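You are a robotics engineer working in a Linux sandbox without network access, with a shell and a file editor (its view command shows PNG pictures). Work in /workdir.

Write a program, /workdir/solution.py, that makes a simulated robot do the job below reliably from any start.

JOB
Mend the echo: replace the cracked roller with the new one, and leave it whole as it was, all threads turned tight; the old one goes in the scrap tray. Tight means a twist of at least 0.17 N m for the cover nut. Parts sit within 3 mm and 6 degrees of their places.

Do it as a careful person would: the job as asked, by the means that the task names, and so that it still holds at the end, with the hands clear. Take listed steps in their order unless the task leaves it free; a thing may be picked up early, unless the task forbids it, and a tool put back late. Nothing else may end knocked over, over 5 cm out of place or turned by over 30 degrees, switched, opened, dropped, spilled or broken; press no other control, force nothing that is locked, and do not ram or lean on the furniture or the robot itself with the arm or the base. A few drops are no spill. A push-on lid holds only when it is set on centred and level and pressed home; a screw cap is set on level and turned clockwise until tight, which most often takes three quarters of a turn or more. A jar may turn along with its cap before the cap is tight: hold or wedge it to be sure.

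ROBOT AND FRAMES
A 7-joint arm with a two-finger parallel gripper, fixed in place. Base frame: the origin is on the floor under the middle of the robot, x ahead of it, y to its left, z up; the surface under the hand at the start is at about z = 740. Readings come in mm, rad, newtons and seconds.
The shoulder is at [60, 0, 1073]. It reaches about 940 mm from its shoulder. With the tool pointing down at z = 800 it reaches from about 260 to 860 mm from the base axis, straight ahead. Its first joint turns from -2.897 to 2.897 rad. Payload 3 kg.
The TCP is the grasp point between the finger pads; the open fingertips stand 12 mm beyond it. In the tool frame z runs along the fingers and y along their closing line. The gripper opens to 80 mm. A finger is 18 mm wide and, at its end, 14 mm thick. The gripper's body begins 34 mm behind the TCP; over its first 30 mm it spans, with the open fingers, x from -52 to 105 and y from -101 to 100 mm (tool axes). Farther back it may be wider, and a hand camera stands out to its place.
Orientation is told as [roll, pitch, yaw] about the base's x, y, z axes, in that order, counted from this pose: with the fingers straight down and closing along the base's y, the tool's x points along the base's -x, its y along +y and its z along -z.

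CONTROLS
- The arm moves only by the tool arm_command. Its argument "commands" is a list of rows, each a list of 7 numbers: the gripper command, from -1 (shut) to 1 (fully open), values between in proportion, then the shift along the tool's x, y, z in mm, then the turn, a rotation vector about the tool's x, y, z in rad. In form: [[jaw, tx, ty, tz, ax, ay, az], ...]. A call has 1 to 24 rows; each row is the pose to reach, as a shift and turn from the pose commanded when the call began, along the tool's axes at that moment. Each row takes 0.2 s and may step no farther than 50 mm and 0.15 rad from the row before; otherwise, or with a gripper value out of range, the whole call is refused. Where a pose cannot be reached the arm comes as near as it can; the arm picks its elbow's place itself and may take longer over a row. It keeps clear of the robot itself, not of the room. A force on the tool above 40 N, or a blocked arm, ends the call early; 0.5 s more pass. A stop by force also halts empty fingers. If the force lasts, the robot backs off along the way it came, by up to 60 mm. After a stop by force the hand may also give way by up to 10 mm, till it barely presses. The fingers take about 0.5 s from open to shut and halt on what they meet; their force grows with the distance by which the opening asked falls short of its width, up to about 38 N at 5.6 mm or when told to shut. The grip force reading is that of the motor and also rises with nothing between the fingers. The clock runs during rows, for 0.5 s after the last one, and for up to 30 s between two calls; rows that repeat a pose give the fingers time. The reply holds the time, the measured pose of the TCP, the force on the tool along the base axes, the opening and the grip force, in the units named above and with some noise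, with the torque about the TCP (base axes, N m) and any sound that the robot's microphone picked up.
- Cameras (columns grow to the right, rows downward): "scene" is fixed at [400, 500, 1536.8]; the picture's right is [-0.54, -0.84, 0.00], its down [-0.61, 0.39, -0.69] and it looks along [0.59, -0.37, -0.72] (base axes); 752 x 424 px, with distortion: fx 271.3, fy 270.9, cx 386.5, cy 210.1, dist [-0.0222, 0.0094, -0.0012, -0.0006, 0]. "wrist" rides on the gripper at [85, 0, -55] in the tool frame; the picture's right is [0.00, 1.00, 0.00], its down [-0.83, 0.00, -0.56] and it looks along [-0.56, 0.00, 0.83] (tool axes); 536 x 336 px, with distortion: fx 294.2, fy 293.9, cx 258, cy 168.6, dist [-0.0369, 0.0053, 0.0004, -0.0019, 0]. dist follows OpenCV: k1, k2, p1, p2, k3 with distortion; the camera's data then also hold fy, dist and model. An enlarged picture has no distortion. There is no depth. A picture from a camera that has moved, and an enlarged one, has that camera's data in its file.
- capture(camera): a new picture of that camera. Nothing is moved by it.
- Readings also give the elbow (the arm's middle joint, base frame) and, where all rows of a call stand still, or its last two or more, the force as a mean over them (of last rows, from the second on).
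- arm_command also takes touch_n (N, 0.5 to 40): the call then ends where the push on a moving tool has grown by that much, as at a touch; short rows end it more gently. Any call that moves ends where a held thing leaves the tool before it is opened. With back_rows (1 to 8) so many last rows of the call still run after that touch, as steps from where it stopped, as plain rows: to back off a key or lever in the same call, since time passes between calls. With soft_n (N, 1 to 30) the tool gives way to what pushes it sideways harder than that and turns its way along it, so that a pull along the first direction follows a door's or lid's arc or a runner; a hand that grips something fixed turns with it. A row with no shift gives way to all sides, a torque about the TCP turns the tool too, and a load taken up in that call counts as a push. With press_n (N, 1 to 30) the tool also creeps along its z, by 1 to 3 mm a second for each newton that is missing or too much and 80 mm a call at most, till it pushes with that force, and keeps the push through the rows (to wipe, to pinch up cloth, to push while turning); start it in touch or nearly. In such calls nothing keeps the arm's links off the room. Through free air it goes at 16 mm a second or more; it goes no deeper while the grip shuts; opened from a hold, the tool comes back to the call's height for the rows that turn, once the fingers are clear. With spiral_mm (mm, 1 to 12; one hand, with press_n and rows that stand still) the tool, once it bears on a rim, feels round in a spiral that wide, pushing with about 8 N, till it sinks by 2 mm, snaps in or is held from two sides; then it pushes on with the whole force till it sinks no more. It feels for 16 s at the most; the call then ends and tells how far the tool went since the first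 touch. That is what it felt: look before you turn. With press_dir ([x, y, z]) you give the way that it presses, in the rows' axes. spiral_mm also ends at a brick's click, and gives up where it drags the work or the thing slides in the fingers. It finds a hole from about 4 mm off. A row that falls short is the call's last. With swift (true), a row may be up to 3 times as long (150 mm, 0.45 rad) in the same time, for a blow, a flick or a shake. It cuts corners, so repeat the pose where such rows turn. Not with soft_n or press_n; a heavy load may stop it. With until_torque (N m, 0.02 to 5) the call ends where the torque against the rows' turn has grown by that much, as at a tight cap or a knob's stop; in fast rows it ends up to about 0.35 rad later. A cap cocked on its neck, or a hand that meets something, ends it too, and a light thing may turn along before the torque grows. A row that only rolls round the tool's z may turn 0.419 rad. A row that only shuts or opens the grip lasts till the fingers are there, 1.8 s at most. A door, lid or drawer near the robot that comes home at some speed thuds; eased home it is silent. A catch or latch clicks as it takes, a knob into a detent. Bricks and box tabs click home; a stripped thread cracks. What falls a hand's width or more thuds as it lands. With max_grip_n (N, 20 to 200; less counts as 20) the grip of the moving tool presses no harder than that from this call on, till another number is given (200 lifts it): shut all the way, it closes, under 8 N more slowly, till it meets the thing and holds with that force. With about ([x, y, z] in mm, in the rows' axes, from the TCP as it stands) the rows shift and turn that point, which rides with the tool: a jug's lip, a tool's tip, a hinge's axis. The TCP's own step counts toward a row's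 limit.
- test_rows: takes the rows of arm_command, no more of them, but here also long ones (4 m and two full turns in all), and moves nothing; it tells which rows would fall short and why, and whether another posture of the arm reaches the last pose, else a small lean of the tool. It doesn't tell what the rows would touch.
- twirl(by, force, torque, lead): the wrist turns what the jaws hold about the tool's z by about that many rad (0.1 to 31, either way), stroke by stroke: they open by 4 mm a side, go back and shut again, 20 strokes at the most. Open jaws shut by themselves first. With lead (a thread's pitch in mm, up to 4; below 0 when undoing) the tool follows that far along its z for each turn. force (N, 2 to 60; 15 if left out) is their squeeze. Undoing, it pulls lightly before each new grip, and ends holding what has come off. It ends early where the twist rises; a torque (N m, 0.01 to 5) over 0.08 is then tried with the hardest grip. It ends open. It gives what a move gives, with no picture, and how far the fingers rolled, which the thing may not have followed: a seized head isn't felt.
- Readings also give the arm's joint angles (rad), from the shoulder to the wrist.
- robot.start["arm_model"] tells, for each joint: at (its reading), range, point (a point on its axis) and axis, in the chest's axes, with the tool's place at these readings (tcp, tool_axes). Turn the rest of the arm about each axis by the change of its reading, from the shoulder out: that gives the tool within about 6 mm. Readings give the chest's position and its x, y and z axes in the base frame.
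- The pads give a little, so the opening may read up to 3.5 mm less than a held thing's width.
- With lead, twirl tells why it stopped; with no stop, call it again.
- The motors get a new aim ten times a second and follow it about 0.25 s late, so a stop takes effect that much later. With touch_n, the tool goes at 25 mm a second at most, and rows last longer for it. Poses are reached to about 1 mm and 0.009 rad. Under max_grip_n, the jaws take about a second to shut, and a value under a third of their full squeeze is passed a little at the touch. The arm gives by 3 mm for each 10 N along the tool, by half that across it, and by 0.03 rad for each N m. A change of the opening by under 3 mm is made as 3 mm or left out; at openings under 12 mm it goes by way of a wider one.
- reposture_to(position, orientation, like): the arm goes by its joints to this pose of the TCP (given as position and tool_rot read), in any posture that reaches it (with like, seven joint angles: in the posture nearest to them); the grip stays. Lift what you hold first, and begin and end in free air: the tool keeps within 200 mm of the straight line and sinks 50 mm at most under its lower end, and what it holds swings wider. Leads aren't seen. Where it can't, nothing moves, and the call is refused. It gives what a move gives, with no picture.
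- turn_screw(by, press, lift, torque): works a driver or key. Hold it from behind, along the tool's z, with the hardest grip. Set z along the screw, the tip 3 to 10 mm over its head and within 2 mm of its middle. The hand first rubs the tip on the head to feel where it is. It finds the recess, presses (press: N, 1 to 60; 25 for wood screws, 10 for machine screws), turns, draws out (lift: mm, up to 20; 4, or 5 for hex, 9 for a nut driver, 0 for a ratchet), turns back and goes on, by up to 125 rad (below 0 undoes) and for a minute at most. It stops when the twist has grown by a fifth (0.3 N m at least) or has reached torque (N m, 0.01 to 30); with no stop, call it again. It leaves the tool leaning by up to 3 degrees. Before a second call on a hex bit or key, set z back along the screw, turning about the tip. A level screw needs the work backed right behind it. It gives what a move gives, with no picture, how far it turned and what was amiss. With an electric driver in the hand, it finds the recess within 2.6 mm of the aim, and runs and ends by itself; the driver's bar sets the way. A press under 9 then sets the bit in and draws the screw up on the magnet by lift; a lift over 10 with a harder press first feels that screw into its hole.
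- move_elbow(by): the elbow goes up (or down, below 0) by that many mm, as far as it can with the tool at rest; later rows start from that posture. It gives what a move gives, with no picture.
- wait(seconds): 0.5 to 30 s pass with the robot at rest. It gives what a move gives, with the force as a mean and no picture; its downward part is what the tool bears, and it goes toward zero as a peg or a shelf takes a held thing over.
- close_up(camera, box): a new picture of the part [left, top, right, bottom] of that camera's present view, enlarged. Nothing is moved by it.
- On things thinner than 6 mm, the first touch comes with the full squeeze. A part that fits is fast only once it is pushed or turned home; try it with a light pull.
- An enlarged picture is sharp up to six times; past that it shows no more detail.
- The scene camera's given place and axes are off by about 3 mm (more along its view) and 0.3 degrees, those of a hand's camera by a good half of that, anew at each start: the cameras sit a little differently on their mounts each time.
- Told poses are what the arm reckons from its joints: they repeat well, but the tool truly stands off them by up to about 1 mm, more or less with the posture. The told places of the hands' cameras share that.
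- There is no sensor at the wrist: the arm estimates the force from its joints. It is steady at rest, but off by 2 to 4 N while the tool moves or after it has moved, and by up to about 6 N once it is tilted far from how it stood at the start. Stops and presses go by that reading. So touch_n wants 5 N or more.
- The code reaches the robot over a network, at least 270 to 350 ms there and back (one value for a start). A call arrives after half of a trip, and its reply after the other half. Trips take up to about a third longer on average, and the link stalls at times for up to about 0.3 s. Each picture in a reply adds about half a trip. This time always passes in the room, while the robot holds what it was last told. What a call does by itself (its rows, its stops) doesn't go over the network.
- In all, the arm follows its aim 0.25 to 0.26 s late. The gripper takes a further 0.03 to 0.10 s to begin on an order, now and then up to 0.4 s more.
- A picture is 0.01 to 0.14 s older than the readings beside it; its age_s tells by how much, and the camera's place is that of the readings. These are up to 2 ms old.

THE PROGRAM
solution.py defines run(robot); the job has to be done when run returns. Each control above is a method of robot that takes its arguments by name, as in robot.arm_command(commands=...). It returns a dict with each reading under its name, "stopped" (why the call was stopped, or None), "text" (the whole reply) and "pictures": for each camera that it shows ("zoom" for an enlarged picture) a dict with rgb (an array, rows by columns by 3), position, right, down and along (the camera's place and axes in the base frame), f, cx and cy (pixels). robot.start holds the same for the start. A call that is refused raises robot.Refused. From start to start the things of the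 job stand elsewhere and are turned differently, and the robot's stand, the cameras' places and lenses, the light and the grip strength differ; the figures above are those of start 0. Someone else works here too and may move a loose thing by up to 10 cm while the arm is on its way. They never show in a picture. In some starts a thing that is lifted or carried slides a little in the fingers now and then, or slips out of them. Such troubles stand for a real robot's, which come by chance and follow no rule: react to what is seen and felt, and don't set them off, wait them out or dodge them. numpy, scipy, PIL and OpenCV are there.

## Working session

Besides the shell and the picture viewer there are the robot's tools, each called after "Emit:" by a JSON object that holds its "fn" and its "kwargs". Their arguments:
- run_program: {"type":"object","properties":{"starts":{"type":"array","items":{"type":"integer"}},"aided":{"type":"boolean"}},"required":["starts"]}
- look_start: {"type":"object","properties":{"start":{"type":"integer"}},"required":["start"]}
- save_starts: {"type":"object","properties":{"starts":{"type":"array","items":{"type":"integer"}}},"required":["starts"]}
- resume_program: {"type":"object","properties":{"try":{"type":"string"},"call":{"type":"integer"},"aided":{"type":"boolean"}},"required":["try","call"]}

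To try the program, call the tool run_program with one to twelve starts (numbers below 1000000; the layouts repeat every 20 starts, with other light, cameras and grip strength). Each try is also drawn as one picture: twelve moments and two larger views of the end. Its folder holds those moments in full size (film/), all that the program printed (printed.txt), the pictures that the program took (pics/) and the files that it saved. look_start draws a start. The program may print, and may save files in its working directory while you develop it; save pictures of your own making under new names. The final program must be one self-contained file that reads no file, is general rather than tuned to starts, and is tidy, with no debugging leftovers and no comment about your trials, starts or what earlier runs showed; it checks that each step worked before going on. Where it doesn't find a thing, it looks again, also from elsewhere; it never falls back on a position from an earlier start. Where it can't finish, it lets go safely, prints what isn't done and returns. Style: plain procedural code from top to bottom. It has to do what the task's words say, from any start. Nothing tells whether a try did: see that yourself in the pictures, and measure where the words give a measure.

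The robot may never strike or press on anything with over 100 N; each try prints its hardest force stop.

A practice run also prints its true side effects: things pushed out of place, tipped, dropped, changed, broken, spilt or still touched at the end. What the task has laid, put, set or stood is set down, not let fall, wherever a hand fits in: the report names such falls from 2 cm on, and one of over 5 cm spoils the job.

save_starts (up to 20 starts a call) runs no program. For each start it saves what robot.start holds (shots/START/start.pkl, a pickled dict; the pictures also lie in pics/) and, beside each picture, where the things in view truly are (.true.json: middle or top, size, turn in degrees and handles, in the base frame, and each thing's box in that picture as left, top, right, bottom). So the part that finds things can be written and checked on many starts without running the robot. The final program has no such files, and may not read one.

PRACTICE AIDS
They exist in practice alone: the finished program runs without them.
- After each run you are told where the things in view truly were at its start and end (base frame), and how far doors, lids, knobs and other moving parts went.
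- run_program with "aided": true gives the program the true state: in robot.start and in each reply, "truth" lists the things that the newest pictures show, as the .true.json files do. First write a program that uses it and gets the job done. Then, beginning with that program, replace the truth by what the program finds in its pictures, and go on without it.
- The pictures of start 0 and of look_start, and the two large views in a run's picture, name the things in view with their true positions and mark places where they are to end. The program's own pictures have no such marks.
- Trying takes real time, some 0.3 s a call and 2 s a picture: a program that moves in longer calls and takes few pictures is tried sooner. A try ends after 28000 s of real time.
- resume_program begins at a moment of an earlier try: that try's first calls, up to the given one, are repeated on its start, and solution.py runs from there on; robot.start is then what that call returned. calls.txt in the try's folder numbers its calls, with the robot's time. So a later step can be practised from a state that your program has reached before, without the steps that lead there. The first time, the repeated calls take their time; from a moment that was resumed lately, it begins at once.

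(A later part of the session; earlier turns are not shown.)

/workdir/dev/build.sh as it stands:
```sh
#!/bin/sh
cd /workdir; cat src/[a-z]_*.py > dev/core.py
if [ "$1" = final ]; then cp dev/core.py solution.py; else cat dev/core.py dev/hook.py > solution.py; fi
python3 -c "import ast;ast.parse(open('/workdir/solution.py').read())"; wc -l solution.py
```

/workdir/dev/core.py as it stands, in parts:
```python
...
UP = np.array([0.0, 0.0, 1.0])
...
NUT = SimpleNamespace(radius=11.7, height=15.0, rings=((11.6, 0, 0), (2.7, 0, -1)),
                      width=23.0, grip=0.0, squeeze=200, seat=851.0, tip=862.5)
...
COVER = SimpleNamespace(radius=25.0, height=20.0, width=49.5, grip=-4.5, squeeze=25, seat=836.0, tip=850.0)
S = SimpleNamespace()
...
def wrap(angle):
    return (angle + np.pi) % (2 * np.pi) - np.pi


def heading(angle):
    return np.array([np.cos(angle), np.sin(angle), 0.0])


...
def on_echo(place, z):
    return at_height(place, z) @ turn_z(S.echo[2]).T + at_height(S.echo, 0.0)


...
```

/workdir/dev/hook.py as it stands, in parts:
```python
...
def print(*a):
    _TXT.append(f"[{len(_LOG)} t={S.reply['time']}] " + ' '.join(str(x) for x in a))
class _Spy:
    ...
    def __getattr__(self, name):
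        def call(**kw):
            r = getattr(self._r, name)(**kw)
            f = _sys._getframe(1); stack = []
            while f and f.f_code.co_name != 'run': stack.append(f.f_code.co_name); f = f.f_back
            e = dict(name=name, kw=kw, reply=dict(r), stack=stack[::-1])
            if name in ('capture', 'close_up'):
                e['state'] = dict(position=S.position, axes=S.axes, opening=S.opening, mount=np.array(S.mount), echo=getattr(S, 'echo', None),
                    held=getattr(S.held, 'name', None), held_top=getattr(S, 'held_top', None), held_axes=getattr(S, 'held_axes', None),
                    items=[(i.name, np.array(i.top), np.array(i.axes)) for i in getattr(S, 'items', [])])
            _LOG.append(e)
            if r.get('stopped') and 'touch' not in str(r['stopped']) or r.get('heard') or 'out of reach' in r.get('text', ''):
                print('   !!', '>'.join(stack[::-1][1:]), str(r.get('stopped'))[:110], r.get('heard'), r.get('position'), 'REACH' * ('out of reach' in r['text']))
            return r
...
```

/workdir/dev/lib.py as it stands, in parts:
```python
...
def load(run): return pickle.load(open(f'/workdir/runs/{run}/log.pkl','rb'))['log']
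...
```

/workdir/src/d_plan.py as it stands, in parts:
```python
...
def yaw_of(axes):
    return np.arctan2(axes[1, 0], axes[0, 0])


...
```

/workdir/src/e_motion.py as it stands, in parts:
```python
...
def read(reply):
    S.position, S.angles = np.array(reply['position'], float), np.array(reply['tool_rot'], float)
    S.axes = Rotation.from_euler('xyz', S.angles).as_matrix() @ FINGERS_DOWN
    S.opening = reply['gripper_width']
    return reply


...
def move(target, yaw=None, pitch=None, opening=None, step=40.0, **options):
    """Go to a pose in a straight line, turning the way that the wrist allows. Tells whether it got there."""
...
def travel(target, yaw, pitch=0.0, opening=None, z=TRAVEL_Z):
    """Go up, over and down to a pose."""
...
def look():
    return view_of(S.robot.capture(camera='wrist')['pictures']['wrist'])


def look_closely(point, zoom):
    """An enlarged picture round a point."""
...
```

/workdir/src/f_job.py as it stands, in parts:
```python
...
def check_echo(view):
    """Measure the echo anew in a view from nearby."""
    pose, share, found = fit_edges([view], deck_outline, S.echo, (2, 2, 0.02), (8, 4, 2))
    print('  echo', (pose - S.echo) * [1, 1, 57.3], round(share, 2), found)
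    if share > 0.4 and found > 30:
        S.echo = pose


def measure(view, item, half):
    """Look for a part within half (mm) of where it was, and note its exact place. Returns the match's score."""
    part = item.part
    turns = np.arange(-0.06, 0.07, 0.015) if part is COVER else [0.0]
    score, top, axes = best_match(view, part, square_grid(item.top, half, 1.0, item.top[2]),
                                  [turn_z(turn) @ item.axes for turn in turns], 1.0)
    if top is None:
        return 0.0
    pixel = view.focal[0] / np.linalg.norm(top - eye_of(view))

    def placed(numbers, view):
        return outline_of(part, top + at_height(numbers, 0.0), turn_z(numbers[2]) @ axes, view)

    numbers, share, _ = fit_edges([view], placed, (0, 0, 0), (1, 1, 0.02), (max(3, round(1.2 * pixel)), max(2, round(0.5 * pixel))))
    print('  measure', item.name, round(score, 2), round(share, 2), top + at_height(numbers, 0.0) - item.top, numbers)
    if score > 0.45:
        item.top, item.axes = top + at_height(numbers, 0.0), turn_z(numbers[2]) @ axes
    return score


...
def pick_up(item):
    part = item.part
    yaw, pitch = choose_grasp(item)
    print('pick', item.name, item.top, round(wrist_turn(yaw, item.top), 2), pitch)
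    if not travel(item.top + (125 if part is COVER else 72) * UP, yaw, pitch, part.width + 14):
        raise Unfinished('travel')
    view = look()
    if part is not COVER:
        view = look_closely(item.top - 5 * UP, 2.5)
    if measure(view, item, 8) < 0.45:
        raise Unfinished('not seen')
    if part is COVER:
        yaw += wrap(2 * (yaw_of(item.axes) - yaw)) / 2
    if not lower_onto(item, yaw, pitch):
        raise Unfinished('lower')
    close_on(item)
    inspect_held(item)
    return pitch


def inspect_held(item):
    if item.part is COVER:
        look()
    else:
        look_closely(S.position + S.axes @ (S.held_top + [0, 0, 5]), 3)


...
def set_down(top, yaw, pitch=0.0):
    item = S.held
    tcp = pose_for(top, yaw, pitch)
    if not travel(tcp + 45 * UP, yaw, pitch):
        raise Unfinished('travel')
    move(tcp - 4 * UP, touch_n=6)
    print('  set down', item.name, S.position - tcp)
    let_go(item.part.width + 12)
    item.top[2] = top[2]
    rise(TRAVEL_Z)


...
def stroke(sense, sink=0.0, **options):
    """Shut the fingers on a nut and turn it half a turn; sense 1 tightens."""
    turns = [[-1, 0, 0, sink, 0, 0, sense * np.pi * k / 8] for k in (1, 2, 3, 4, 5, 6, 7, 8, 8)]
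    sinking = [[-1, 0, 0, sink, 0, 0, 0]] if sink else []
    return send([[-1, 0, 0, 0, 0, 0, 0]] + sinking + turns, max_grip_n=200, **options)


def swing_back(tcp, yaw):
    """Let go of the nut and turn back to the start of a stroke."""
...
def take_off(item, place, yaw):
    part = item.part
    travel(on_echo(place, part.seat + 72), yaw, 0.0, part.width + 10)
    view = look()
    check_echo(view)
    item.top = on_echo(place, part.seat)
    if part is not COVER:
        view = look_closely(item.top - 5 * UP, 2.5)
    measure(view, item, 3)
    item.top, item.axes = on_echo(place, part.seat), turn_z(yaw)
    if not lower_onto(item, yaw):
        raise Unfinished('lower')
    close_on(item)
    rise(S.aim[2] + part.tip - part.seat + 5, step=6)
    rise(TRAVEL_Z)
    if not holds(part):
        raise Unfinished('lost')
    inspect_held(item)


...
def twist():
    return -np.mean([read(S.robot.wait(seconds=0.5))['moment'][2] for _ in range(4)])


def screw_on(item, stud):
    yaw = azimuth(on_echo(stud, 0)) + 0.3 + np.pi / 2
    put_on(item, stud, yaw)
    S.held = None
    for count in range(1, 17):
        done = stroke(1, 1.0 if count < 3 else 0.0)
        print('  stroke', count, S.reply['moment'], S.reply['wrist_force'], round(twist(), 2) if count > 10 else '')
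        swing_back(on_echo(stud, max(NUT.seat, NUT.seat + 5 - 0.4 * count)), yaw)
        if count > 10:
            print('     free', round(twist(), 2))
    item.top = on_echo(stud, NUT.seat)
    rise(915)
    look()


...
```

```bash
cd /workdir && python3 - <<'E'
import re
p='src/f_job.py'; s=open(p).read()
s=s.replace("""    if not travel(item.top + (125 if part is COVER else 72) * UP, yaw, pitch, part.width + 14):""","""    if not travel(item.top + (100 * UP - 60 * heading(yaw) if part is COVER else 72 * UP), yaw, pitch, part.width + 14):""")
s=s.replace("""    if measure(view, item, 8) < 0.45:""","""    if measure(view, item, 8) < 0.3:""")
s=s.replace("""    if score > 0.45:
        item.top""","""    if score > 0.3:
        item.top""")
s=s.replace("""        yaw += wrap(2 * (yaw_of(item.axes) - yaw)) / 2
    if not lower_onto""","""        yaw += wrap(2 * (yaw_of(item.axes) - yaw)) / 2
        move(item.top + 60 * UP, yaw)
    if not lower_onto""")
s=s.replace("""    travel(on_echo(place, part.seat + 72), yaw, 0.0, part.width + 10)
    view = look()
    check_echo(view)""","""    travel(on_echo(place, part.seat + 72) - 55 * heading(yaw) * (part is COVER), yaw, 0.0, part.width + 10)
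    view = look()
    check_echo(view)
    move(on_echo(place, part.seat + 72))""")
s=s.replace("""    if part is not COVER:
        view = look_closely(item.top - 5 * UP, 2.5)
    measure(view, item, 3)
    item.top, item.axes""","""    if part is not COVER:
        view = look_closely(item.top - 5 * UP, 2.5)
    measure(view, item, 3)
    item.top, item.axes""")
s=s.replace("""    for count in range(1, 17):
        done = stroke(1, 1.0 if count < 3 else 0.0)
        print('  stroke', count, S.reply['moment'], S.reply['wrist_force'], round(twist(), 2) if count > 10 else '')
        swing_back(on_echo(stud, max(NUT.seat, NUT.seat + 5 - 0.4 * count)), yaw)
        if count > 10:
            print('     free', round(twist(), 2))""","""    for count in range(1, 15):
        start = S.angles[2]
        done = stroke(1, 1.0 if count < 3 else 0.0, until_torque=0.22)
        print('  stroke', count, done, round(wrap(start - S.angles[2] - 1.5) + 1.5, 2), S.reply['moment'], S.reply['wrist_force'])
        swing_back(on_echo(stud, max(NUT.seat, NUT.seat + 5 - 0.4 * count)), yaw)""")
s=s.replace("""    move(tcp - 4 * UP, touch_n=6)
""","""    inspect_held(item)
    move(tcp + 6 * UP, touch_n=6) and move(tcp - 3 * UP, step=1.5, touch_n=6)
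""")
s=s.replace("""    if part is not COVER:
        inspect_held(item)
    else:
        yaw +=""","""    inspect_held(item)
    if part is COVER:
        yaw +=""")
open(p,'w').write(s)
p='dev/hook.py'; s=open(p).read()
s=s.replace("if r.get('stopped') and 'touch' not in str(r['stopped']) or","if r.get('stopped') and 'as much as was asked' not in str(r['stopped']) or")
open(p,'w').write(s)
E
dev/build.sh; grep -h '!!' runs/016_start*/log.txt | cut -c1-220 | sort | awk '{$1="";$2="";print}' | cut -c1-150 | sort | uniq -c | sort -rn | head -20
```

```text
988 solution.py
      7   !! take_nut_off>park>set_down>move>send stopped in row 2: the force on the tool changed by as much as was asked; the commanded pose now lies on the 
      4   !! screw_on>put_on>steer>move>send stopped in row 1: the force on the tool changed by as much as was asked; the commanded pose now lies on the ro No
      3   !! take_nut_off>is_fast>move>send stopped in row 1: the force on the tool changed by as much as was asked; the commanded pose now lies on the ro Non
      1   !! take_off>rise>move>send None pop [750.6, 192.0, 845.9]
      1   !! take_off>rise>move>send None pop [630.6, 115.1, 845.5]
      1   !! take_off>rise>move>send None pop [535.0, 90.1, 846.5]
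      1   !! take_off>rise>move>send None pop [218.1, 470.8, 845.7]
      1   !! take_nut_off>park>set_down>move>send stopped in row 2: the force on the tool passed its limit at 40 N (the readings are from after the stop); the
      1   !! scrap>set_down>move>send stopped in row 2: the force on the tool changed by as much as was asked; the commanded pose now lies on the ro None [805
      1   !! scrap>set_down>move>send stopped in row 2: the force on the tool changed by as much as was asked; the commanded pose now lies on the ro None [794
      1   !! scrap>set_down>move>send stopped in row 2: the force on the tool changed by as much as was asked; the commanded pose now lies on the ro None [582
      1   !! scrap>set_down>move>send stopped in row 2: the force on the tool changed by as much as was asked; the commanded pose now lies on the ro None [399
      1   !! put_on>steer>move>send stopped in row 1: the force on the tool changed by as much as was asked; the commanded pose now lies on the ro snap [750.1
      1   !! put_on>steer>move>send stopped in row 1: the force on the tool changed by as much as was asked; the commanded pose now lies on the ro None [749.8
      1   !! put_on>steer>move>send stopped in row 1: the force on the tool changed by as much as was asked; the commanded pose now lies on the ro None [726.7
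      1   !! put_on>steer>move>send stopped in row 1: the force on the tool changed by as much as was asked; the commanded pose now lies on the ro None [631.4
      1   !! put_on>steer>move>send stopped in row 1: the force on the tool changed by as much as was asked; the commanded pose now lies on the ro None [630.4
      1   !! put_on>steer>move>send stopped in row 1: the force on the tool changed by as much as was asked; the commanded pose now lies on the ro None [605.7
      1   !! put_on>steer>move>send stopped in row 1: the force on the tool changed by as much as was asked; the commanded pose now lies on the ro None [217.9
      1   !! put_on>steer>move>send stopped in row 1: the force on the tool changed by as much as was asked; the commanded pose now lies on the ro None [216.9
```

Emit:
{"fn": "run_program", "kwargs": {"starts": [40,41,42,44,45,46,47,48,49,50,51,52], "aided": true}}

```text
start 40: the program ran to its end; ended at 643 s after 305 calls; force stops 0; side effects: none; picture: runs/017_start40/film.png
truly, at the start (base frame, mm): tape echo middle [600.0, 324.0, 794.0], turned -20.0 degrees; new roller middle [575.0, 16.0, 747.0], turned 74.0 degrees; head cover middle [593.0, 305.0, 826.0], turned -20.0 degrees; cover nut middle [501.0, 338.0, 844.0], turned -20.0 degrees; cover nut middle [685.0, 272.0, 844.0], turned -20.0 degrees; scrap tray top [728.0, 113.0, 744.0], turned -87.0 degrees; caddy middle [293.0, 434.0, 766.0], turned -45.0 degrees; head cleaner bottle middle [269.0, 643.0, 780.0], turned -45.0 degrees; duster middle [127.0, 630.0, 756.0], its own corners [[36.0, 703.0, 742.0], [56.0, 598.0, 741.0], [134.0, 506.0, 741.0], [180.0, 674.0, 741.0]], 29% lying open; swab tube middle [187.0, 732.0, 780.0], turned -45.0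 degrees
truly, at the end (base frame, mm): tape echo middle [599.0, 323.0, 794.0], turned -20.0 degrees; new roller middle [627.0, 293.0, 811.0], turned 119.0 degrees; head cover middle [592.0, 304.0, 826.0], turned -20.0 degrees; cover nut middle [500.0, 337.0, 844.0], turned 140.0 degrees; cover nut middle [685.0, 272.0, 844.0], turned -60.0 degrees; cracked roller middle [728.0, 117.0, 751.0], turned 3.0 degrees; scrap tray top [728.0, 113.0, 744.0], turned -87.0 degrees; echo leaflet middle [855.0, 437.0, 873.0], turned -43.0 degrees; scrap tray middle [728.0, 113.0, 753.0], turned -87.0 degrees; caddy middle [293.0, 434.0, 766.0], turned -45.0 degrees
[299 t=634.6]   stroke 14 False 0.01 [-0.04, 0.19, 0.05] [-3.3, 0.0, -0.5]

start 41: the program ran to its end; ended at 632 s after 306 calls; force stops 0; side effects: none; picture: runs/017_start41/film.png
truly, at the start (base frame, mm): tape echo middle [631.0, 260.0, 794.0], turned -34.0 degrees; new roller middle [574.0, 113.0, 747.0], turned -79.0 degrees; head cover middle [620.0, 244.0, 826.0], turned -34.0 degrees; cover nut middle [539.0, 299.0, 844.0], turned -34.0 degrees; cover nut middle [701.0, 189.0, 844.0], turned -34.0 degrees; scrap tray top [799.0, 99.0, 744.0], turned -45.0 degrees; caddy middle [293.0, 434.0, 766.0], turned -45.0 degrees; head cleaner bottle middle [269.0, 643.0, 780.0], turned -45.0 degrees
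truly, at the end (base frame, mm): tape echo middle [630.0, 259.0, 794.0], turned -34.0 degrees; head cover middle [619.0, 243.0, 826.0], turned -34.0 degrees; cover nut middle [538.0, 298.0, 845.0], turned 99.0 degrees; cover nut middle [700.0, 188.0, 844.0], turned 104.0 degrees; cracked roller middle [815.0, 84.0, 751.0], turned -120.0 degrees; scrap tray top [799.0, 99.0, 744.0], turned -45.0 degrees; echo leaflet middle [874.0, 389.0, 873.0], turned -41.0 degrees; scrap tray middle [799.0, 99.0, 753.0], turned -45.0 degrees; caddy middle [293.0, 434.0, 766.0], turned -45.0 degrees
[300 t=621.9]   stroke 14 False 2.83 [-0.34, -0.33, 0.17] [-1.5, -0.1, 2.9]

start 42: the program ran to its end; ended at 681 s after 324 calls; force stops 1, the hardest at 40 N; side effects: none; picture: runs/017_start42/film.png
truly, at the start (base frame, mm): tape echo middle [621.0, 154.0, 794.0], turned -44.0 degrees; new roller middle [504.0, 99.0, 747.0], turned -32.0 degrees; head cover middle [607.0, 140.0, 826.0], turned -44.0 degrees; cover nut middle [537.0, 209.0, 844.0], turned -44.0 degrees; cover nut middle [677.0, 72.0, 844.0], turned -44.0 degrees; scrap tray top [799.0, 28.0, 744.0], turned -45.0 degrees; caddy middle [293.0, 363.0, 766.0], turned -45.0 degrees
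truly, at the end (base frame, mm): tape echo middle [619.0, 154.0, 794.0], turned -44.0 degrees; new roller middle [631.0, 116.0, 811.0], turned -31.0 degrees; head cover middle [604.0, 141.0, 826.0], turned -44.0 degrees; cover nut middle [535.0, 209.0, 844.0], turned -70.0 degrees; cover nut middle [676.0, 72.0, 844.0], turned 91.0 degrees; cracked roller middle [796.0, 31.0, 751.0], turned 45.0 degrees; scrap tray top [799.0, 28.0, 744.0], turned -45.0 degrees; echo leaflet middle [854.0, 318.0, 873.0], turned -35.0 degrees; scrap tray middle [799.0, 28.0, 753.0], turned -45.0 degrees
[318 t=672.7]   stroke 14 False 0.68 [-0.04, -0.19, 0.01] [0.3, 0.5, 0.4]

start 44: the program ran to its end; ended at 256 s after 110 calls; force stops 0; side effects: none; picture: runs/017_start44/film.png
truly, at the start (base frame, mm): tape echo middle [585.0, 65.0, 794.0], turned -52.0 degrees; new roller middle [657.0, 274.0, 747.0], turned -77.0 degrees; head cover middle [570.0, 53.0, 826.0], turned -52.0 degrees; cover nut middle [509.0, 130.0, 844.0], turned -52.0 degrees; cover nut middle [630.0, -24.0, 844.0], turned -52.0 degrees; scrap tray top [749.0, 196.0, 744.0], turned 141.0 degrees
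truly, at the end (base frame, mm): tape echo middle [584.0, 64.0, 794.0], turned -52.0 degrees; new roller middle [657.0, 274.0, 747.0], turned -77.0 degrees; head cover middle [570.0, 368.0, 750.0], turned -130.0 degrees; cover nut middle [432.0, 201.0, 747.0], turned 150.0 degrees; cover nut middle [683.0, -107.0, 747.0], turned 136.0 degrees; cracked roller middle [591.0, 24.0, 811.0], turned -52.0 degrees; caddy middle [328.0, 399.0, 766.0], turned -45.0 degrees; scrap tray middle [749.0, 196.0, 753.0], turned 141.0 degrees; echo leaflet middle [885.0, 403.0, 873.0], turned -48.0 degrees; caddy leaflet middle [561.0, 731.0, 873.0], turned -45.0 degrees
[109 t=255.6] Not done: travel

start 45: the program ran to its end; ended at 639 s after 304 calls; force stops 0; side effects: none; picture: runs/017_start45/film.png
truly, at the start (base frame, mm): tape echo middle [616.0, 295.0, 794.0], turned -45.0 degrees; new roller middle [509.0, 153.0, 747.0], turned 70.0 degrees; head cover middle [602.0, 282.0, 826.0], turned -45.0 degrees; cover nut middle [533.0, 351.0, 844.0], turned -45.0 degrees; cover nut middle [671.0, 212.0, 844.0], turned -45.0 degrees; scrap tray top [834.0, 134.0, 744.0], turned -45.0 degrees
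truly, at the end (base frame, mm): tape echo middle [614.0, 294.0, 794.0], turned -45.0 degrees; head cover middle [600.0, 281.0, 826.0], turned -46.0 degrees; cover nut middle [532.0, 350.0, 844.0], turned 95.0 degrees; cover nut middle [669.0, 211.0, 844.0], turned -76.0 degrees; cracked roller middle [834.0, 130.0, 751.0], turned -68.0 degrees; scrap tray top [835.0, 134.0, 744.0], turned -45.0 degrees; echo leaflet middle [870.0, 391.0, 873.0], turned -48.0 degrees; scrap tray middle [835.0, 134.0, 753.0], turned -45.0 degrees; caddy middle [328.0, 470.0, 766.0], turned -45.0 degrees
[298 t=630.0]   stroke 14 False 0.17 [0.12, -0.15, 0.2] [-1.2, -2.4, 2.1]

start 46: the program ran to its end; ended at 127 s after 55 calls; force stops 0; side effects: none; picture: runs/017_start46/film.png
truly, at the start (base frame, mm): tape echo middle [536.0, 388.0, 794.0], turned -1.0 degrees; new roller middle [564.0, 141.0, 747.0], turned -152.0 degrees; head cover middle [535.0, 369.0, 826.0], turned -1.0 degrees; cover nut middle [437.0, 371.0, 844.0], turned -1.0 degrees; cover nut middle [633.0, 367.0, 844.0], turned -1.0 degrees; scrap tray top [693.0, 205.0, 744.0], turned -45.0 degrees
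truly, at the end (base frame, mm): tape echo middle [535.0, 388.0, 794.0], turned -1.0 degrees; head cover middle [535.0, 369.0, 826.0], turned -1.0 degrees; cover nut middle [279.0, 323.0, 747.0], turned 80.0 degrees; cover nut middle [633.0, 367.0, 844.0], turned -1.0 degrees; caddy middle [187.0, 540.0, 766.0], turned -45.0 degrees; scrap tray middle [693.0, 205.0, 753.0], turned -45.0 degrees; echo leaflet middle [745.0, 547.0, 873.0], turned -45.0 degrees
[54 t=126.3] Not done: travel

start 47: the program ran to its end; ended at 349 s after 167 calls; force stops 1, the hardest at 40 N; side effects: none; picture: runs/017_start47/film.png
truly, at the start (base frame, mm): tape echo middle [461.0, 182.0, 794.0], turned -42.0 degrees; new roller middle [331.0, 336.0, 747.0], turned -138.0 degrees; head cover middle [448.0, 168.0, 826.0], turned -42.0 degrees; cover nut middle [375.0, 233.0, 844.0], turned -42.0 degrees; cover nut middle [521.0, 102.0, 844.0], turned -42.0 degrees; scrap tray top [533.0, 371.0, 744.0], turned 173.0 degrees; caddy middle [222.0, 505.0, 766.0], turned -45.0 degrees; scrap tray middle [533.0, 371.0, 753.0], turned 173.0 degrees
truly, at the end (base frame, mm): tape echo middle [461.0, 181.0, 794.0], turned -42.0 degrees; new roller middle [256.0, 297.0, 747.0], turned -129.0 degrees; head cover middle [704.0, 248.0, 750.0], turned -60.0 degrees; roller cap middle [489.0, 498.0, 746.0], turned -15.0 degrees; cover nut middle [429.0, 450.0, 747.0], turned 82.0 degrees; cover nut middle [598.0, 44.0, 747.0], turned 150.0 degrees; cracked roller middle [529.0, 368.0, 751.0], turned 120.0 degrees; scrap tray top [533.0, 371.0, 744.0], turned 173.0 degrees; scrap tray middle [533.0, 371.0, 753.0], turned 173.0 degrees; caddy middle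 [222.0, 505.0, 766.0], turned -45.0 degrees
[166 t=346.9] Not done: not seen

start 48: the program ran to its end; ended at 641 s after 305 calls; force stops 0; side effects: none; picture: runs/017_start48/film.png
truly, at the start (base frame, mm): tape echo middle [661.0, 388.0, 794.0], turned -67.0 degrees; new roller middle [471.0, 246.0, 747.0], turned 109.0 degrees; head cover middle [643.0, 380.0, 826.0], turned -67.0 degrees; cover nut middle [604.0, 470.0, 844.0], turned -67.0 degrees; cover nut middle [682.0, 291.0, 844.0], turned -67.0 degrees; cracked roller middle [657.0, 347.0, 811.0], turned -67.0 degrees; scrap tray top [785.0, 184.0, 744.0], turned 16.0 degrees; scrap tray middle [785.0, 184.0, 753.0], turned 16.0 degrees
truly, at the end (base frame, mm): tape echo middle [660.0, 388.0, 794.0], turned -67.0 degrees; new roller middle [656.0, 347.0, 811.0], turned 77.0 degrees; head cover middle [642.0, 381.0, 826.0], turned -67.0 degrees; cover nut middle [604.0, 470.0, 844.0], turned 61.0 degrees; cover nut middle [681.0, 290.0, 844.0], turned -31.0 degrees; cracked roller middle [781.0, 189.0, 751.0], turned 46.0 degrees; scrap tray top [785.0, 184.0, 744.0], turned 16.0 degrees; echo leaflet middle [876.0, 533.0, 873.0], turned -44.0 degrees; scrap tray middle [785.0, 184.0, 753.0], turned 16.0 degrees; caddy middle [328.0, 540.0, 766.0], turned -45.0 degrees
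[299 t=630.3]   stroke 14 True 3.14 [-0.06, -0.15, 0.13] [1.5, -0.8, 0.3]

start 49: the program ran to its end; ended at 241 s after 108 calls; force stops 0; side effects: none; picture: runs/017_start49/film.png
truly, at the start (base frame, mm): tape echo middle [525.0, 142.0, 794.0], turned -42.0 degrees; new roller middle [617.0, 290.0, 747.0], turned 86.0 degrees; head cover middle [512.0, 128.0, 826.0], turned -42.0 degrees; cover nut middle [439.0, 193.0, 844.0], turned -42.0 degrees; cover nut middle [585.0, 63.0, 844.0], turned -42.0 degrees; scrap tray top [522.0, 387.0, 744.0], turned 138.0 degrees; scrap tray middle [522.0, 387.0, 753.0], turned 138.0 degrees
truly, at the end (base frame, mm): tape echo middle [525.0, 142.0, 794.0], turned -42.0 degrees; new roller middle [617.0, 290.0, 747.0], turned 86.0 degrees; head cover middle [487.0, 131.0, 827.0], turned -40.0 degrees; cover nut middle [649.0, 364.0, 747.0], turned -111.0 degrees; cover nut middle [697.0, 279.0, 747.0], turned -111.0 degrees; scrap tray top [522.0, 387.0, 744.0], turned 138.0 degrees; scrap tray middle [522.0, 387.0, 753.0], turned 138.0 degrees; caddy middle [222.0, 505.0, 766.0], turned -45.0 degrees; echo leaflet middle [786.0, 512.0, 873.0], turned -46.0 degrees
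[107 t=240.8] Not done: travel

start 50: the program ran to its end; ended at 666 s after 320 calls; force stops 1, the hardest at 40 N; side effects: none; picture: runs/017_start50/film.png
truly, at the start (base frame, mm): tape echo middle [545.0, 135.0, 794.0], turned -24.0 degrees; new roller middle [442.0, 293.0, 747.0], turned -52.0 degrees; head cover middle [537.0, 117.0, 826.0], turned -24.0 degrees; cover nut middle [447.0, 157.0, 844.0], turned -24.0 degrees; cover nut middle [626.0, 78.0, 844.0], turned -24.0 degrees; scrap tray top [799.0, 28.0, 744.0], turned -45.0 degrees
truly, at the end (base frame, mm): tape echo middle [542.0, 134.0, 794.0], turned -23.0 degrees; head cover middle [534.0, 117.0, 826.0], turned -23.0 degrees; cover nut middle [445.0, 155.0, 844.0], turned 112.0 degrees; cover nut middle [625.0, 78.0, 844.0], turned -55.0 degrees; cracked roller middle [803.0, 28.0, 751.0], turned -97.0 degrees; scrap tray top [799.0, 28.0, 744.0], turned -45.0 degrees; echo leaflet middle [817.0, 288.0, 873.0], turned -41.0 degrees; scrap tray middle [799.0, 28.0, 753.0], turned -45.0 degrees; caddy middle [292.0, 363.0, 766.0], turned -45.0 degrees
[314 t=657.8]   stroke 14 False 0.06 [-0.28, 0.06, -0.05] [0.8, 0.9, -0.6]

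start 51: the program ran to its end; ended at 412 s after 210 calls; force stops 0; side effects: te cover is still touched; picture: runs/017_start51/film.png
truly, at the start (base frame, mm): tape echo middle [490.0, 226.0, 794.0], turned -42.0 degrees; new roller middle [370.0, 405.0, 747.0], turned 34.0 degrees; head cover middle [477.0, 211.0, 826.0], turned -42.0 degrees; cover nut middle [405.0, 277.0, 844.0], turned -42.0 degrees; cover nut middle [550.0, 146.0, 844.0], turned -42.0 degrees; scrap tray top [693.0, 134.0, 744.0], turned -45.0 degrees
truly, at the end (base frame, mm): tape echo middle [490.0, 225.0, 794.0], turned -42.0 degrees; new roller middle [503.0, 187.0, 811.0], turned 121.0 degrees; head cover middle [481.0, 208.0, 840.0], turned -41.0 degrees; roller cap middle [503.0, 187.0, 825.0], turned -36.0 degrees; cracked roller middle [683.0, 143.0, 751.0], turned 45.0 degrees; scrap tray top [693.0, 134.0, 744.0], turned -45.0 degrees; scrap tray middle [693.0, 134.0, 753.0], turned -45.0 degrees; echo leaflet middle [715.0, 430.0, 873.0], turned -57.0 degrees; caddy middle [187.0, 470.0, 766.0], turned -45.0 degrees
[209 t=411.6] Not done: not on

start 52: the program ran to its end; ended at 641 s after 303 calls; force stops 0; side effects: none; picture: runs/017_start52/film.png
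truly, at the start (base frame, mm): tape echo middle [590.0, 407.0, 794.0], turned -44.0 degrees; new roller middle [388.0, 383.0, 747.0], turned 180.0 degrees; head cover middle [576.0, 393.0, 826.0], turned -44.0 degrees; cover nut middle [506.0, 461.0, 844.0], turned -44.0 degrees; cover nut middle [647.0, 325.0, 844.0], turned -44.0 degrees; scrap tray top [764.0, 276.0, 744.0], turned -45.0 degrees; caddy middle [257.0, 611.0, 766.0], turned -45.0 degrees
truly, at the end (base frame, mm): tape echo middle [590.0, 407.0, 794.0], turned -44.0 degrees; head cover middle [577.0, 393.0, 826.0], turned -44.0 degrees; cover nut middle [506.0, 461.0, 844.0], turned -75.0 degrees; cover nut middle [647.0, 325.0, 844.0], turned -58.0 degrees; cracked roller middle [749.0, 290.0, 751.0], turned 45.0 degrees; scrap tray top [764.0, 276.0, 744.0], turned -45.0 degrees; echo leaflet middle [793.0, 575.0, 873.0], turned -49.0 degrees; scrap tray middle [764.0, 276.0, 753.0], turned -45.0 degrees
[297 t=632.2]   stroke 14 False 0.01 [0.2, 0.0, -0.03] [-1.8, -2.7, 0.3]
```

```bash
cd /workdir; for s in 44 46 49 47 51; do echo == $s; tail -7 runs/017_start$s/log.txt | cut -c1-330; done; grep -h '!!' runs/017_start*/log.txt | grep -v 'twist\|torque' | grep -v 'pop\|snap' | cut -c1-300
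```

```text
== 44
[60 t=135.8]   measure cover nut 0.76 0.81 [ 0.14 -0.3   0.  ] [ 0.14 -0.3   0.  ]
[89 t=224.9] nut off after 13
[96 t=234.8]   set down cover nut [-0.41  1.72  0.23]
[101 t=240.5]   echo [ 0.25 -0.69 -0.25] 0.95 155
[102 t=242.4]   measure head cover 0.82 0.77 [ 0.12 -0.16  0.  ] [ 0.12 -0.16 -0.  ]
[109 t=251.7]    !! park>set_down>travel>move>send stopped in row 11: the held thing left the tool; the commanded pose is now the measured one thud [575.6, 356.8, 876.0] 
[109 t=255.6] Not done: travel
== 46
[19 t=33.6] calibrated [534.82 393.85  -0.02] [ 2.19  0.64 -3.96  0.   -0.   -0.  ] 0.8514234875444839
[22 t=40.8]   echo [-0.14 -0.17  0.01] 1.0 132
[22 t=40.8]   measure cover nut 0.75 0.51 [-0.02  0.76  0.  ] [-0.02 -0.24  0.  ]
[51 t=122.9] nut off after 13
[54 t=123.9]    !! take_nut_off>park>set_down>travel>move>send stopped in row 6: the held thing left the tool; the commanded pose is now the measured one thud [345.4, 342.0, 878.1] 
[54 t=126.3] Not done: travel
== 49
[61 t=134.4]   measure cover nut 0.73 0.82 [ 0.31 -0.28  0.  ] [ 0.31 -0.28  0.  ]
[87 t=209.8] nut off after 12
[94 t=220.8]   set down cover nut [ 0.01 -0.03 -0.1 ]
[99 t=227.9]   echo [-0.11 -0.58 -0.12] 0.95 155
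[100 t=229.6]   measure head cover 0.84 0.79 [ 0.02 -0.1   0.  ] [ 0.02 -0.1  -0.  ]
[107 t=238.4]    !! park>set_down>travel>move>send stopped in row 4: the held thing left the tool; the commanded pose is now the measured one None [453.0, 217.7, 878.2] 
[107 t=240.8] Not done: travel
== 47
[151 t=319.6] tray (np.float64(3.7124742805319944), np.float64(3.540836453667387), np.float64(537.5344848632812), np.float64(375.1163635253906), np.float64(758.0))
[154 t=326.2]   tray namespace(middle=array([528.91, 367.61]), yaw=np.float64(1.4536875462841883), area=11326.5, whole=True) namespace(middle=array([537.53, 375.12]), yaw=np.float64(1.4464413512741916), area=12109.5, whole=True)
[154 t=326.2] tray (np.float64(3.9211430577108324), np.float64(3.6789823425769583), np.float64(528.908935546875), np.float64(367.6083679199219), np.float64(758.0))
[159 t=334.6]   set down cracked roller [-0.27 -0.53  0.1 ]
[161 t=337.3] pick new roller [332.57 336.28 754.  ] -1.59 0.0
[166 t=346.9]   measure new roller 0.01 0.0 [8. 7. 0.] [0. 0. 0.]
[166 t=346.9] Not done: not seen
== 51
[209 t=411.6]   spiral [ 0.11  0.96 15.7 ] -0.258, 0.258, 0.677, 2.498, -0.363, 0.471, -1.688]
elbow: [210.8, 14.1, 1361.8]
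joints allow a turn about the tool's z of: [4.014, -2.443]
the tool went since the first touch: [-0.3, 1.1, -0.1]
chest position: [0.0, 0.1, 1073.1]
chest axes: [[1.0, 0.0, 0.0001], [0.0, 1.0, 0.0], [-0.0001, 0.0, 1.0]]
[209 t=411.6] Not done: not on
[189 t=376.3]    !! put_on>send stopped in row 4: it sank and bears again, or is held from two sides; the commanded pose is now the measured o None [627.0, 293.8, 831.9] 
[208 t=408.7]    !! put_on>send stopped in row 4: it sank and bears again, or is held from two sides; the commanded pose is now the measured o None [592.0, 304.5, 831.4] 
[190 t=376.5]    !! put_on>send stopped in row 4: it sank and bears again, or is held from two sides; the commanded pose is now the measured o None [649.6, 223.8, 832.9] 
[207 t=404.1]    !! put_on>send stopped in row 4: it sank and bears again, or is held from two sides; the commanded pose is now the measured o None [631.6, 115.0, 831.7] 
[227 t=440.5]    !! put_on>send stopped in row 4: it sank and bears again, or is held from two sides; the commanded pose is now the measured o None [605.3, 140.3, 831.8] 
[268 t=545.8]    !! screw_on>stroke>send stopped in row 1: the force on the tool passed its limit at 40 N (the readings are from after the stop); the c None [536.4, 208.1, 851.6] 
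[55 t=127.5]    !! take_nut_off>park>set_down>move>send stopped in row 1: the held thing left the tool; the commanded pose is now the measured one None [432.8, 201.1, 786.9] 
[109 t=251.7]    !! park>set_down>travel>move>send stopped in row 11: the held thing left the tool; the commanded pose is now the measured one thud [575.6, 356.8, 876.0] 
[189 t=370.1]    !! put_on>send stopped in row 4: it sank and bears again, or is held from two sides; the commanded pose is now the measured o None [625.8, 254.6, 832.8] 
[54 t=123.9]    !! take_nut_off>park>set_down>travel>move>send stopped in row 6: the held thing left the tool; the commanded pose is now the measured one thud [345.4, 342.0, 878.1] 
[92 t=227.9]    !! take_nut_off>stroke>send stopped in row 1: the force on the tool passed its limit at 40 N (the readings are from after the stop); the c None [517.0, 102.9, 856.1] 
[107 t=238.4]    !! park>set_down>travel>move>send stopped in row 4: the held thing left the tool; the commanded pose is now the measured one None [453.0, 217.7, 878.2] 
[205 t=404.1]    !! put_on>send stopped in row 4: it sank and bears again, or is held from two sides; the commanded pose is now the measured o None [568.6, 102.4, 832.1] 
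[258 t=515.4]    !! screw_on>stroke>send stopped in row 1: the force on the tool passed its limit at 40 N (the readings are from after the stop); the c None [444.3, 156.8, 852.8] 
[90 t=214.4]    !! take_nut_off>rise>move>send stopped in row 1: the held thing left the tool; the commanded pose is now the measured one None [549.0, 145.5, 878.0] 
[190 t=362.6]    !! put_on>send stopped in row 4: it sank and bears again, or is held from two sides; the commanded pose is now the measured o None [503.4, 186.5, 832.8] 
[187 t=363.1]    !! put_on>send stopped in row 4: it sank and bears again, or is held from two sides; the commanded pose is now the measured o None [601.4, 367.9, 832.3] 
```

```bash
cd /workdir && for s in 40 41 42 45 48 50 52; do echo == $s; grep stroke runs/017_start$s/log.txt | grep -v '!!' | awk '{printf "%s:%s ", $4, $6} END {print ""}'; done; grep -h '!!' runs/017_start40/log.txt | tail -3
```

```text
== 40
1:3.15 2:2.0 3:3.15 4:3.15 5:1.54 6:3.15 7:3.15 8:3.14 9:2.05 10:3.15 11:3.14 12:3.14 13:3.16 14:0.88 1:3.15 2:3.14 3:3.14 4:3.15 5:1.36 6:3.15 7:3.16 8:3.15 9:3.15 10:3.15 11:3.15 12:3.15 13:3.14 14:0.01 
== 41
1:3.14 2:0.78 3:3.14 4:3.15 5:0.45 6:3.14 7:1.05 8:0.32 9:3.15 10:3.15 11:0.39 12:3.15 13:1.06 14:3.15 1:1.36 2:3.15 3:3.14 4:3.14 5:3.15 6:3.14 7:3.15 8:3.15 9:3.14 10:3.15 11:3.15 12:2.1 13:1.27 14:2.83 
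== 42
1:3.14 2:3.14 3:3.15 4:3.15 5:3.14 6:3.13 7:3.14 8:3.15 9:3.14 10:3.15 11:3.14 12:0.0 13:3.14 14:0.63 1:3.15 2:3.15 3:3.15 4:3.15 5:3.15 6:3.15 7:3.15 8:3.14 9:3.14 10:3.15 11:2.3 12:3.14 13:1.32 14:0.68 
== 45
1:3.14 2:3.15 3:3.14 4:3.14 5:3.15 6:3.14 7:3.14 8:3.14 9:3.14 10:3.14 11:3.14 12:3.14 13:0.43 14:0.03 1:3.14 2:3.15 3:3.14 4:3.16 5:3.15 6:3.15 7:3.15 8:3.14 9:3.14 10:3.15 11:3.15 12:1.04 13:2.74 14:0.17 
== 48
1:3.15 2:3.15 3:3.15 4:3.14 5:3.14 6:3.14 7:3.15 8:3.14 9:3.15 10:3.15 11:3.15 12:3.14 13:0.64 14:0.21 1:3.14 2:2.81 3:3.14 4:3.14 5:3.15 6:0.95 7:3.14 8:3.14 9:1.14 10:3.15 11:3.15 12:0.94 13:3.15 14:3.14 
== 50
1:3.14 2:3.14 3:3.15 4:3.14 5:3.15 6:3.15 7:3.14 8:3.14 9:-0.0 10:3.14 11:3.14 12:3.15 13:3.14 14:0.56 1:3.15 2:3.14 3:3.14 4:3.14 5:3.14 6:3.15 7:3.15 8:3.15 9:3.15 10:3.15 11:3.14 12:3.16 13:0.53 14:0.06 
== 52
1:3.14 2:3.16 3:3.15 4:3.14 5:3.15 6:3.15 7:3.15 8:3.15 9:3.15 10:3.16 11:3.15 12:3.15 13:0.44 14:0.1 1:3.14 2:3.15 3:0.24 4:3.15 5:3.14 6:3.15 7:3.15 8:3.15 9:3.15 10:3.15 11:3.16 12:3.15 13:3.15 14:0.01 
[253 t=520.4]    !! screw_on>stroke>send stopped in row 4: the torque grew by the amount asked; the commanded pose is now the measured one None [500.4, 337.8, 851.0] 
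[281 t=576.4]    !! screw_on>stroke>send stopped in row 5: the torque grew by the amount asked; the commanded pose is now the measured one None [685.6, 272.7, 853.9] 
[299 t=633.0]    !! screw_on>stroke>send stopped in row 3: the torque grew by the amount asked; the commanded pose is now the measured one None [684.1, 272.9, 851.3] 
```

```bash
cd /workdir && cat > dev/held.py <<'E'
import pickle,sys,numpy as np
from scipy.spatial.transform import Rotation
np.set_printoptions(precision=1,suppress=True,linewidth=220)
# prints the truth of things near the TCP in the tool frame whenever it changes
for run in sys.argv[1:]:
    d=pickle.load(open(f'runs/{run}/log.pkl','rb'))['log']
    print('==',run); last=None
    for i,e in enumerate(d):
        r=e['reply']
        if 'position' not in r or e['stack'][-2] in('stroke',) or 'swing_back' in e['stack']: continue
        p=np.array(r['position']); R=Rotation.from_euler('xyz',r['tool_rot']).as_matrix()@np.diag([-1,1,-1])
        near=[(t['name'],R.T@(np.array(t['centre'])-p),t['yaw'],t['tilt']) for t in r.get('truth',[]) if 'centre' in t and 'echo' not in t['name'] and 'tray' not in t['name']]
        near=[n for n in near if np.linalg.norm(n[1])<30]
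        near.sort(key=lambda n:np.linalg.norm(n[1]))
        if r['grasp_force']>5 and near and r['gripper_width']>5:
            n=near[0]; dy=((n[2]-np.degrees(r['tool_rot'][2]))+90)%180-90
            if last is None or last[0]!=n[0] or np.linalg.norm(last[1]-n[1])>1.6 or abs(last[3]-n[3])>1 :
                print(' ' if last is None or last[0]!=n[0] else '*',i,'>'.join(e['stack'][1:4]),r['time'],n[0],n[1],'yaw',round(dy),'tilt',n[3],'w',r['gripper_width'],r['grasp_force'])
                last=n
        else: last=None
        if 'left the tool' in str(r['stopped']): print('LEFT',i,r['time'],p,r['gripper_width'],r['grasp_force'],r.get('heard'))
E
python3 dev/held.py 017_start44 017_start46 017_start49 017_start51
```

```text
== 017_start44
  47 take_nut_off>is_fast>move 118.4 cover nut [ 0.1 -0.3  7.6] yaw 13 tilt 0 w 22.6 45.2
* 52 take_nut_off>park>set_down 127.5 cover nut [ 0.4  0.2 11. ] yaw 14 tilt 0 w 22.6 45.5
LEFT 54 129.4 [432.8 201.1 786.9] 0.0 35.0 None
  85 take_nut_off>is_fast>move 217.8 cover nut [-0.9  0.3  7.2] yaw 17 tilt 0 w 22.6 44.4
* 88 take_nut_off>is_fast>move 224.9 cover nut [-3.1  0.1  7.7] yaw 17 tilt 2 w 22.6 44.9
  104 take_off>close_on>set_grip 248.9 head cover [ 0.6 -0.3  4.4] yaw 0 tilt 0 w 49.9 20.9
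LEFT 108 255.6 [575.6 356.8 876. ] 35.6 0.0 thud
== 017_start46
  47 take_nut_off>is_fast>move 115.9 cover nut [-0.2 -0.2  7.5] yaw 26 tilt 0 w 23.0 37.0
LEFT 53 126.3 [345.4 342.  878.1] 0.0 28.0 thud
== 017_start49
  48 take_nut_off>is_fast>move 115.4 cover nut [-0.9 -0.4  8.2] yaw 8 tilt 0 w 22.6 40.3
  86 take_nut_off>is_fast>move 209.8 cover nut [-0.5  0.2  6.5] yaw 24 tilt 0 w 22.9 39.9
  102 take_off>close_on>set_grip 235.8 head cover [ 0.2 -0.5  5.5] yaw 0 tilt 0 w 49.7 24.2
* 103 take_off>rise>move 237.4 head cover [-0.7 -0.4 21.2] yaw 0 tilt 0 w 49.1 21.8
* 104 take_off>rise>move 238.4 head cover [-0.3 -0.3 21.4] yaw 0 tilt 3 w 49.1 23.4
LEFT 106 240.8 [453.  217.7 878.2] 19.5 0.1 None
== 017_start51
  47 take_nut_off>is_fast>move 110.7 cover nut [-1.2 -0.7  7.9] yaw -10 tilt 0 w 22.8 35.2
* 53 take_nut_off>park>set_down 122.6 cover nut [-1.5 -0.2  9.6] yaw -13 tilt 0 w 22.4 34.7
  88 take_nut_off>is_fast>move 214.4 cover nut [-1.2 -0.6  6.9] yaw 16 tilt 0 w 22.8 34.8
LEFT 89 215.6 [549.  145.5 878. ] 0.0 26.9 None
  104 take_off>close_on>set_grip 242.1 head cover [ 1.1 -1.   5.2] yaw 0 tilt 0 w 49.8 21.4
* 105 take_off>rise>move 243.7 head cover [0.1 0.2 6.3] yaw 0 tilt 4 w 49.8 21.2Traceback (most recent call last):
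  File "/workdir/dev/held.py", line 12, in <module>
    near=[(t['name'],R.T@(np.array(t['centre'])-p),t['yaw'],t['tilt']) for t in r.get('truth',[]) if 'centre' in t and 'echo' not in t['name'] and 'tray' not in t['name']]
                                                   ~^^^^^^^
KeyError: 'yaw'
```

```bash
cd /workdir && python3 dev/held.py 017_start4{0,1,2,5,7,8} 017_start5{0,2} | grep '^[*=L]'
```

```text
== 017_start40
* 164 put_on>travel>move 345.7 new roller [-0.   0.8  6.4] yaw 49 tilt 0 w 29.8 24.0
== 017_start41
* 88 take_nut_off>is_fast>move 224.2 cover nut [-2.4 -0.1  6.6] yaw 18 tilt 0 w 22.8 35.3
* 92 take_nut_off>park>set_down 230.1 cover nut [-1.7 -0.   8.1] yaw 16 tilt 0 w 22.4 34.4
== 017_start42Traceback (most recent call last):
  File "/workdir/dev/held.py", line 12, in <module>
    near=[(t['name'],R.T@(np.array(t['centre'])-p),t['yaw'],t['tilt']) for t in r.get('truth',[]) if 'centre' in t and 'echo' not in t['name'] and 'tray' not in t['name']]
                                                   ~^^^^^^^
KeyError: 'yaw'
```

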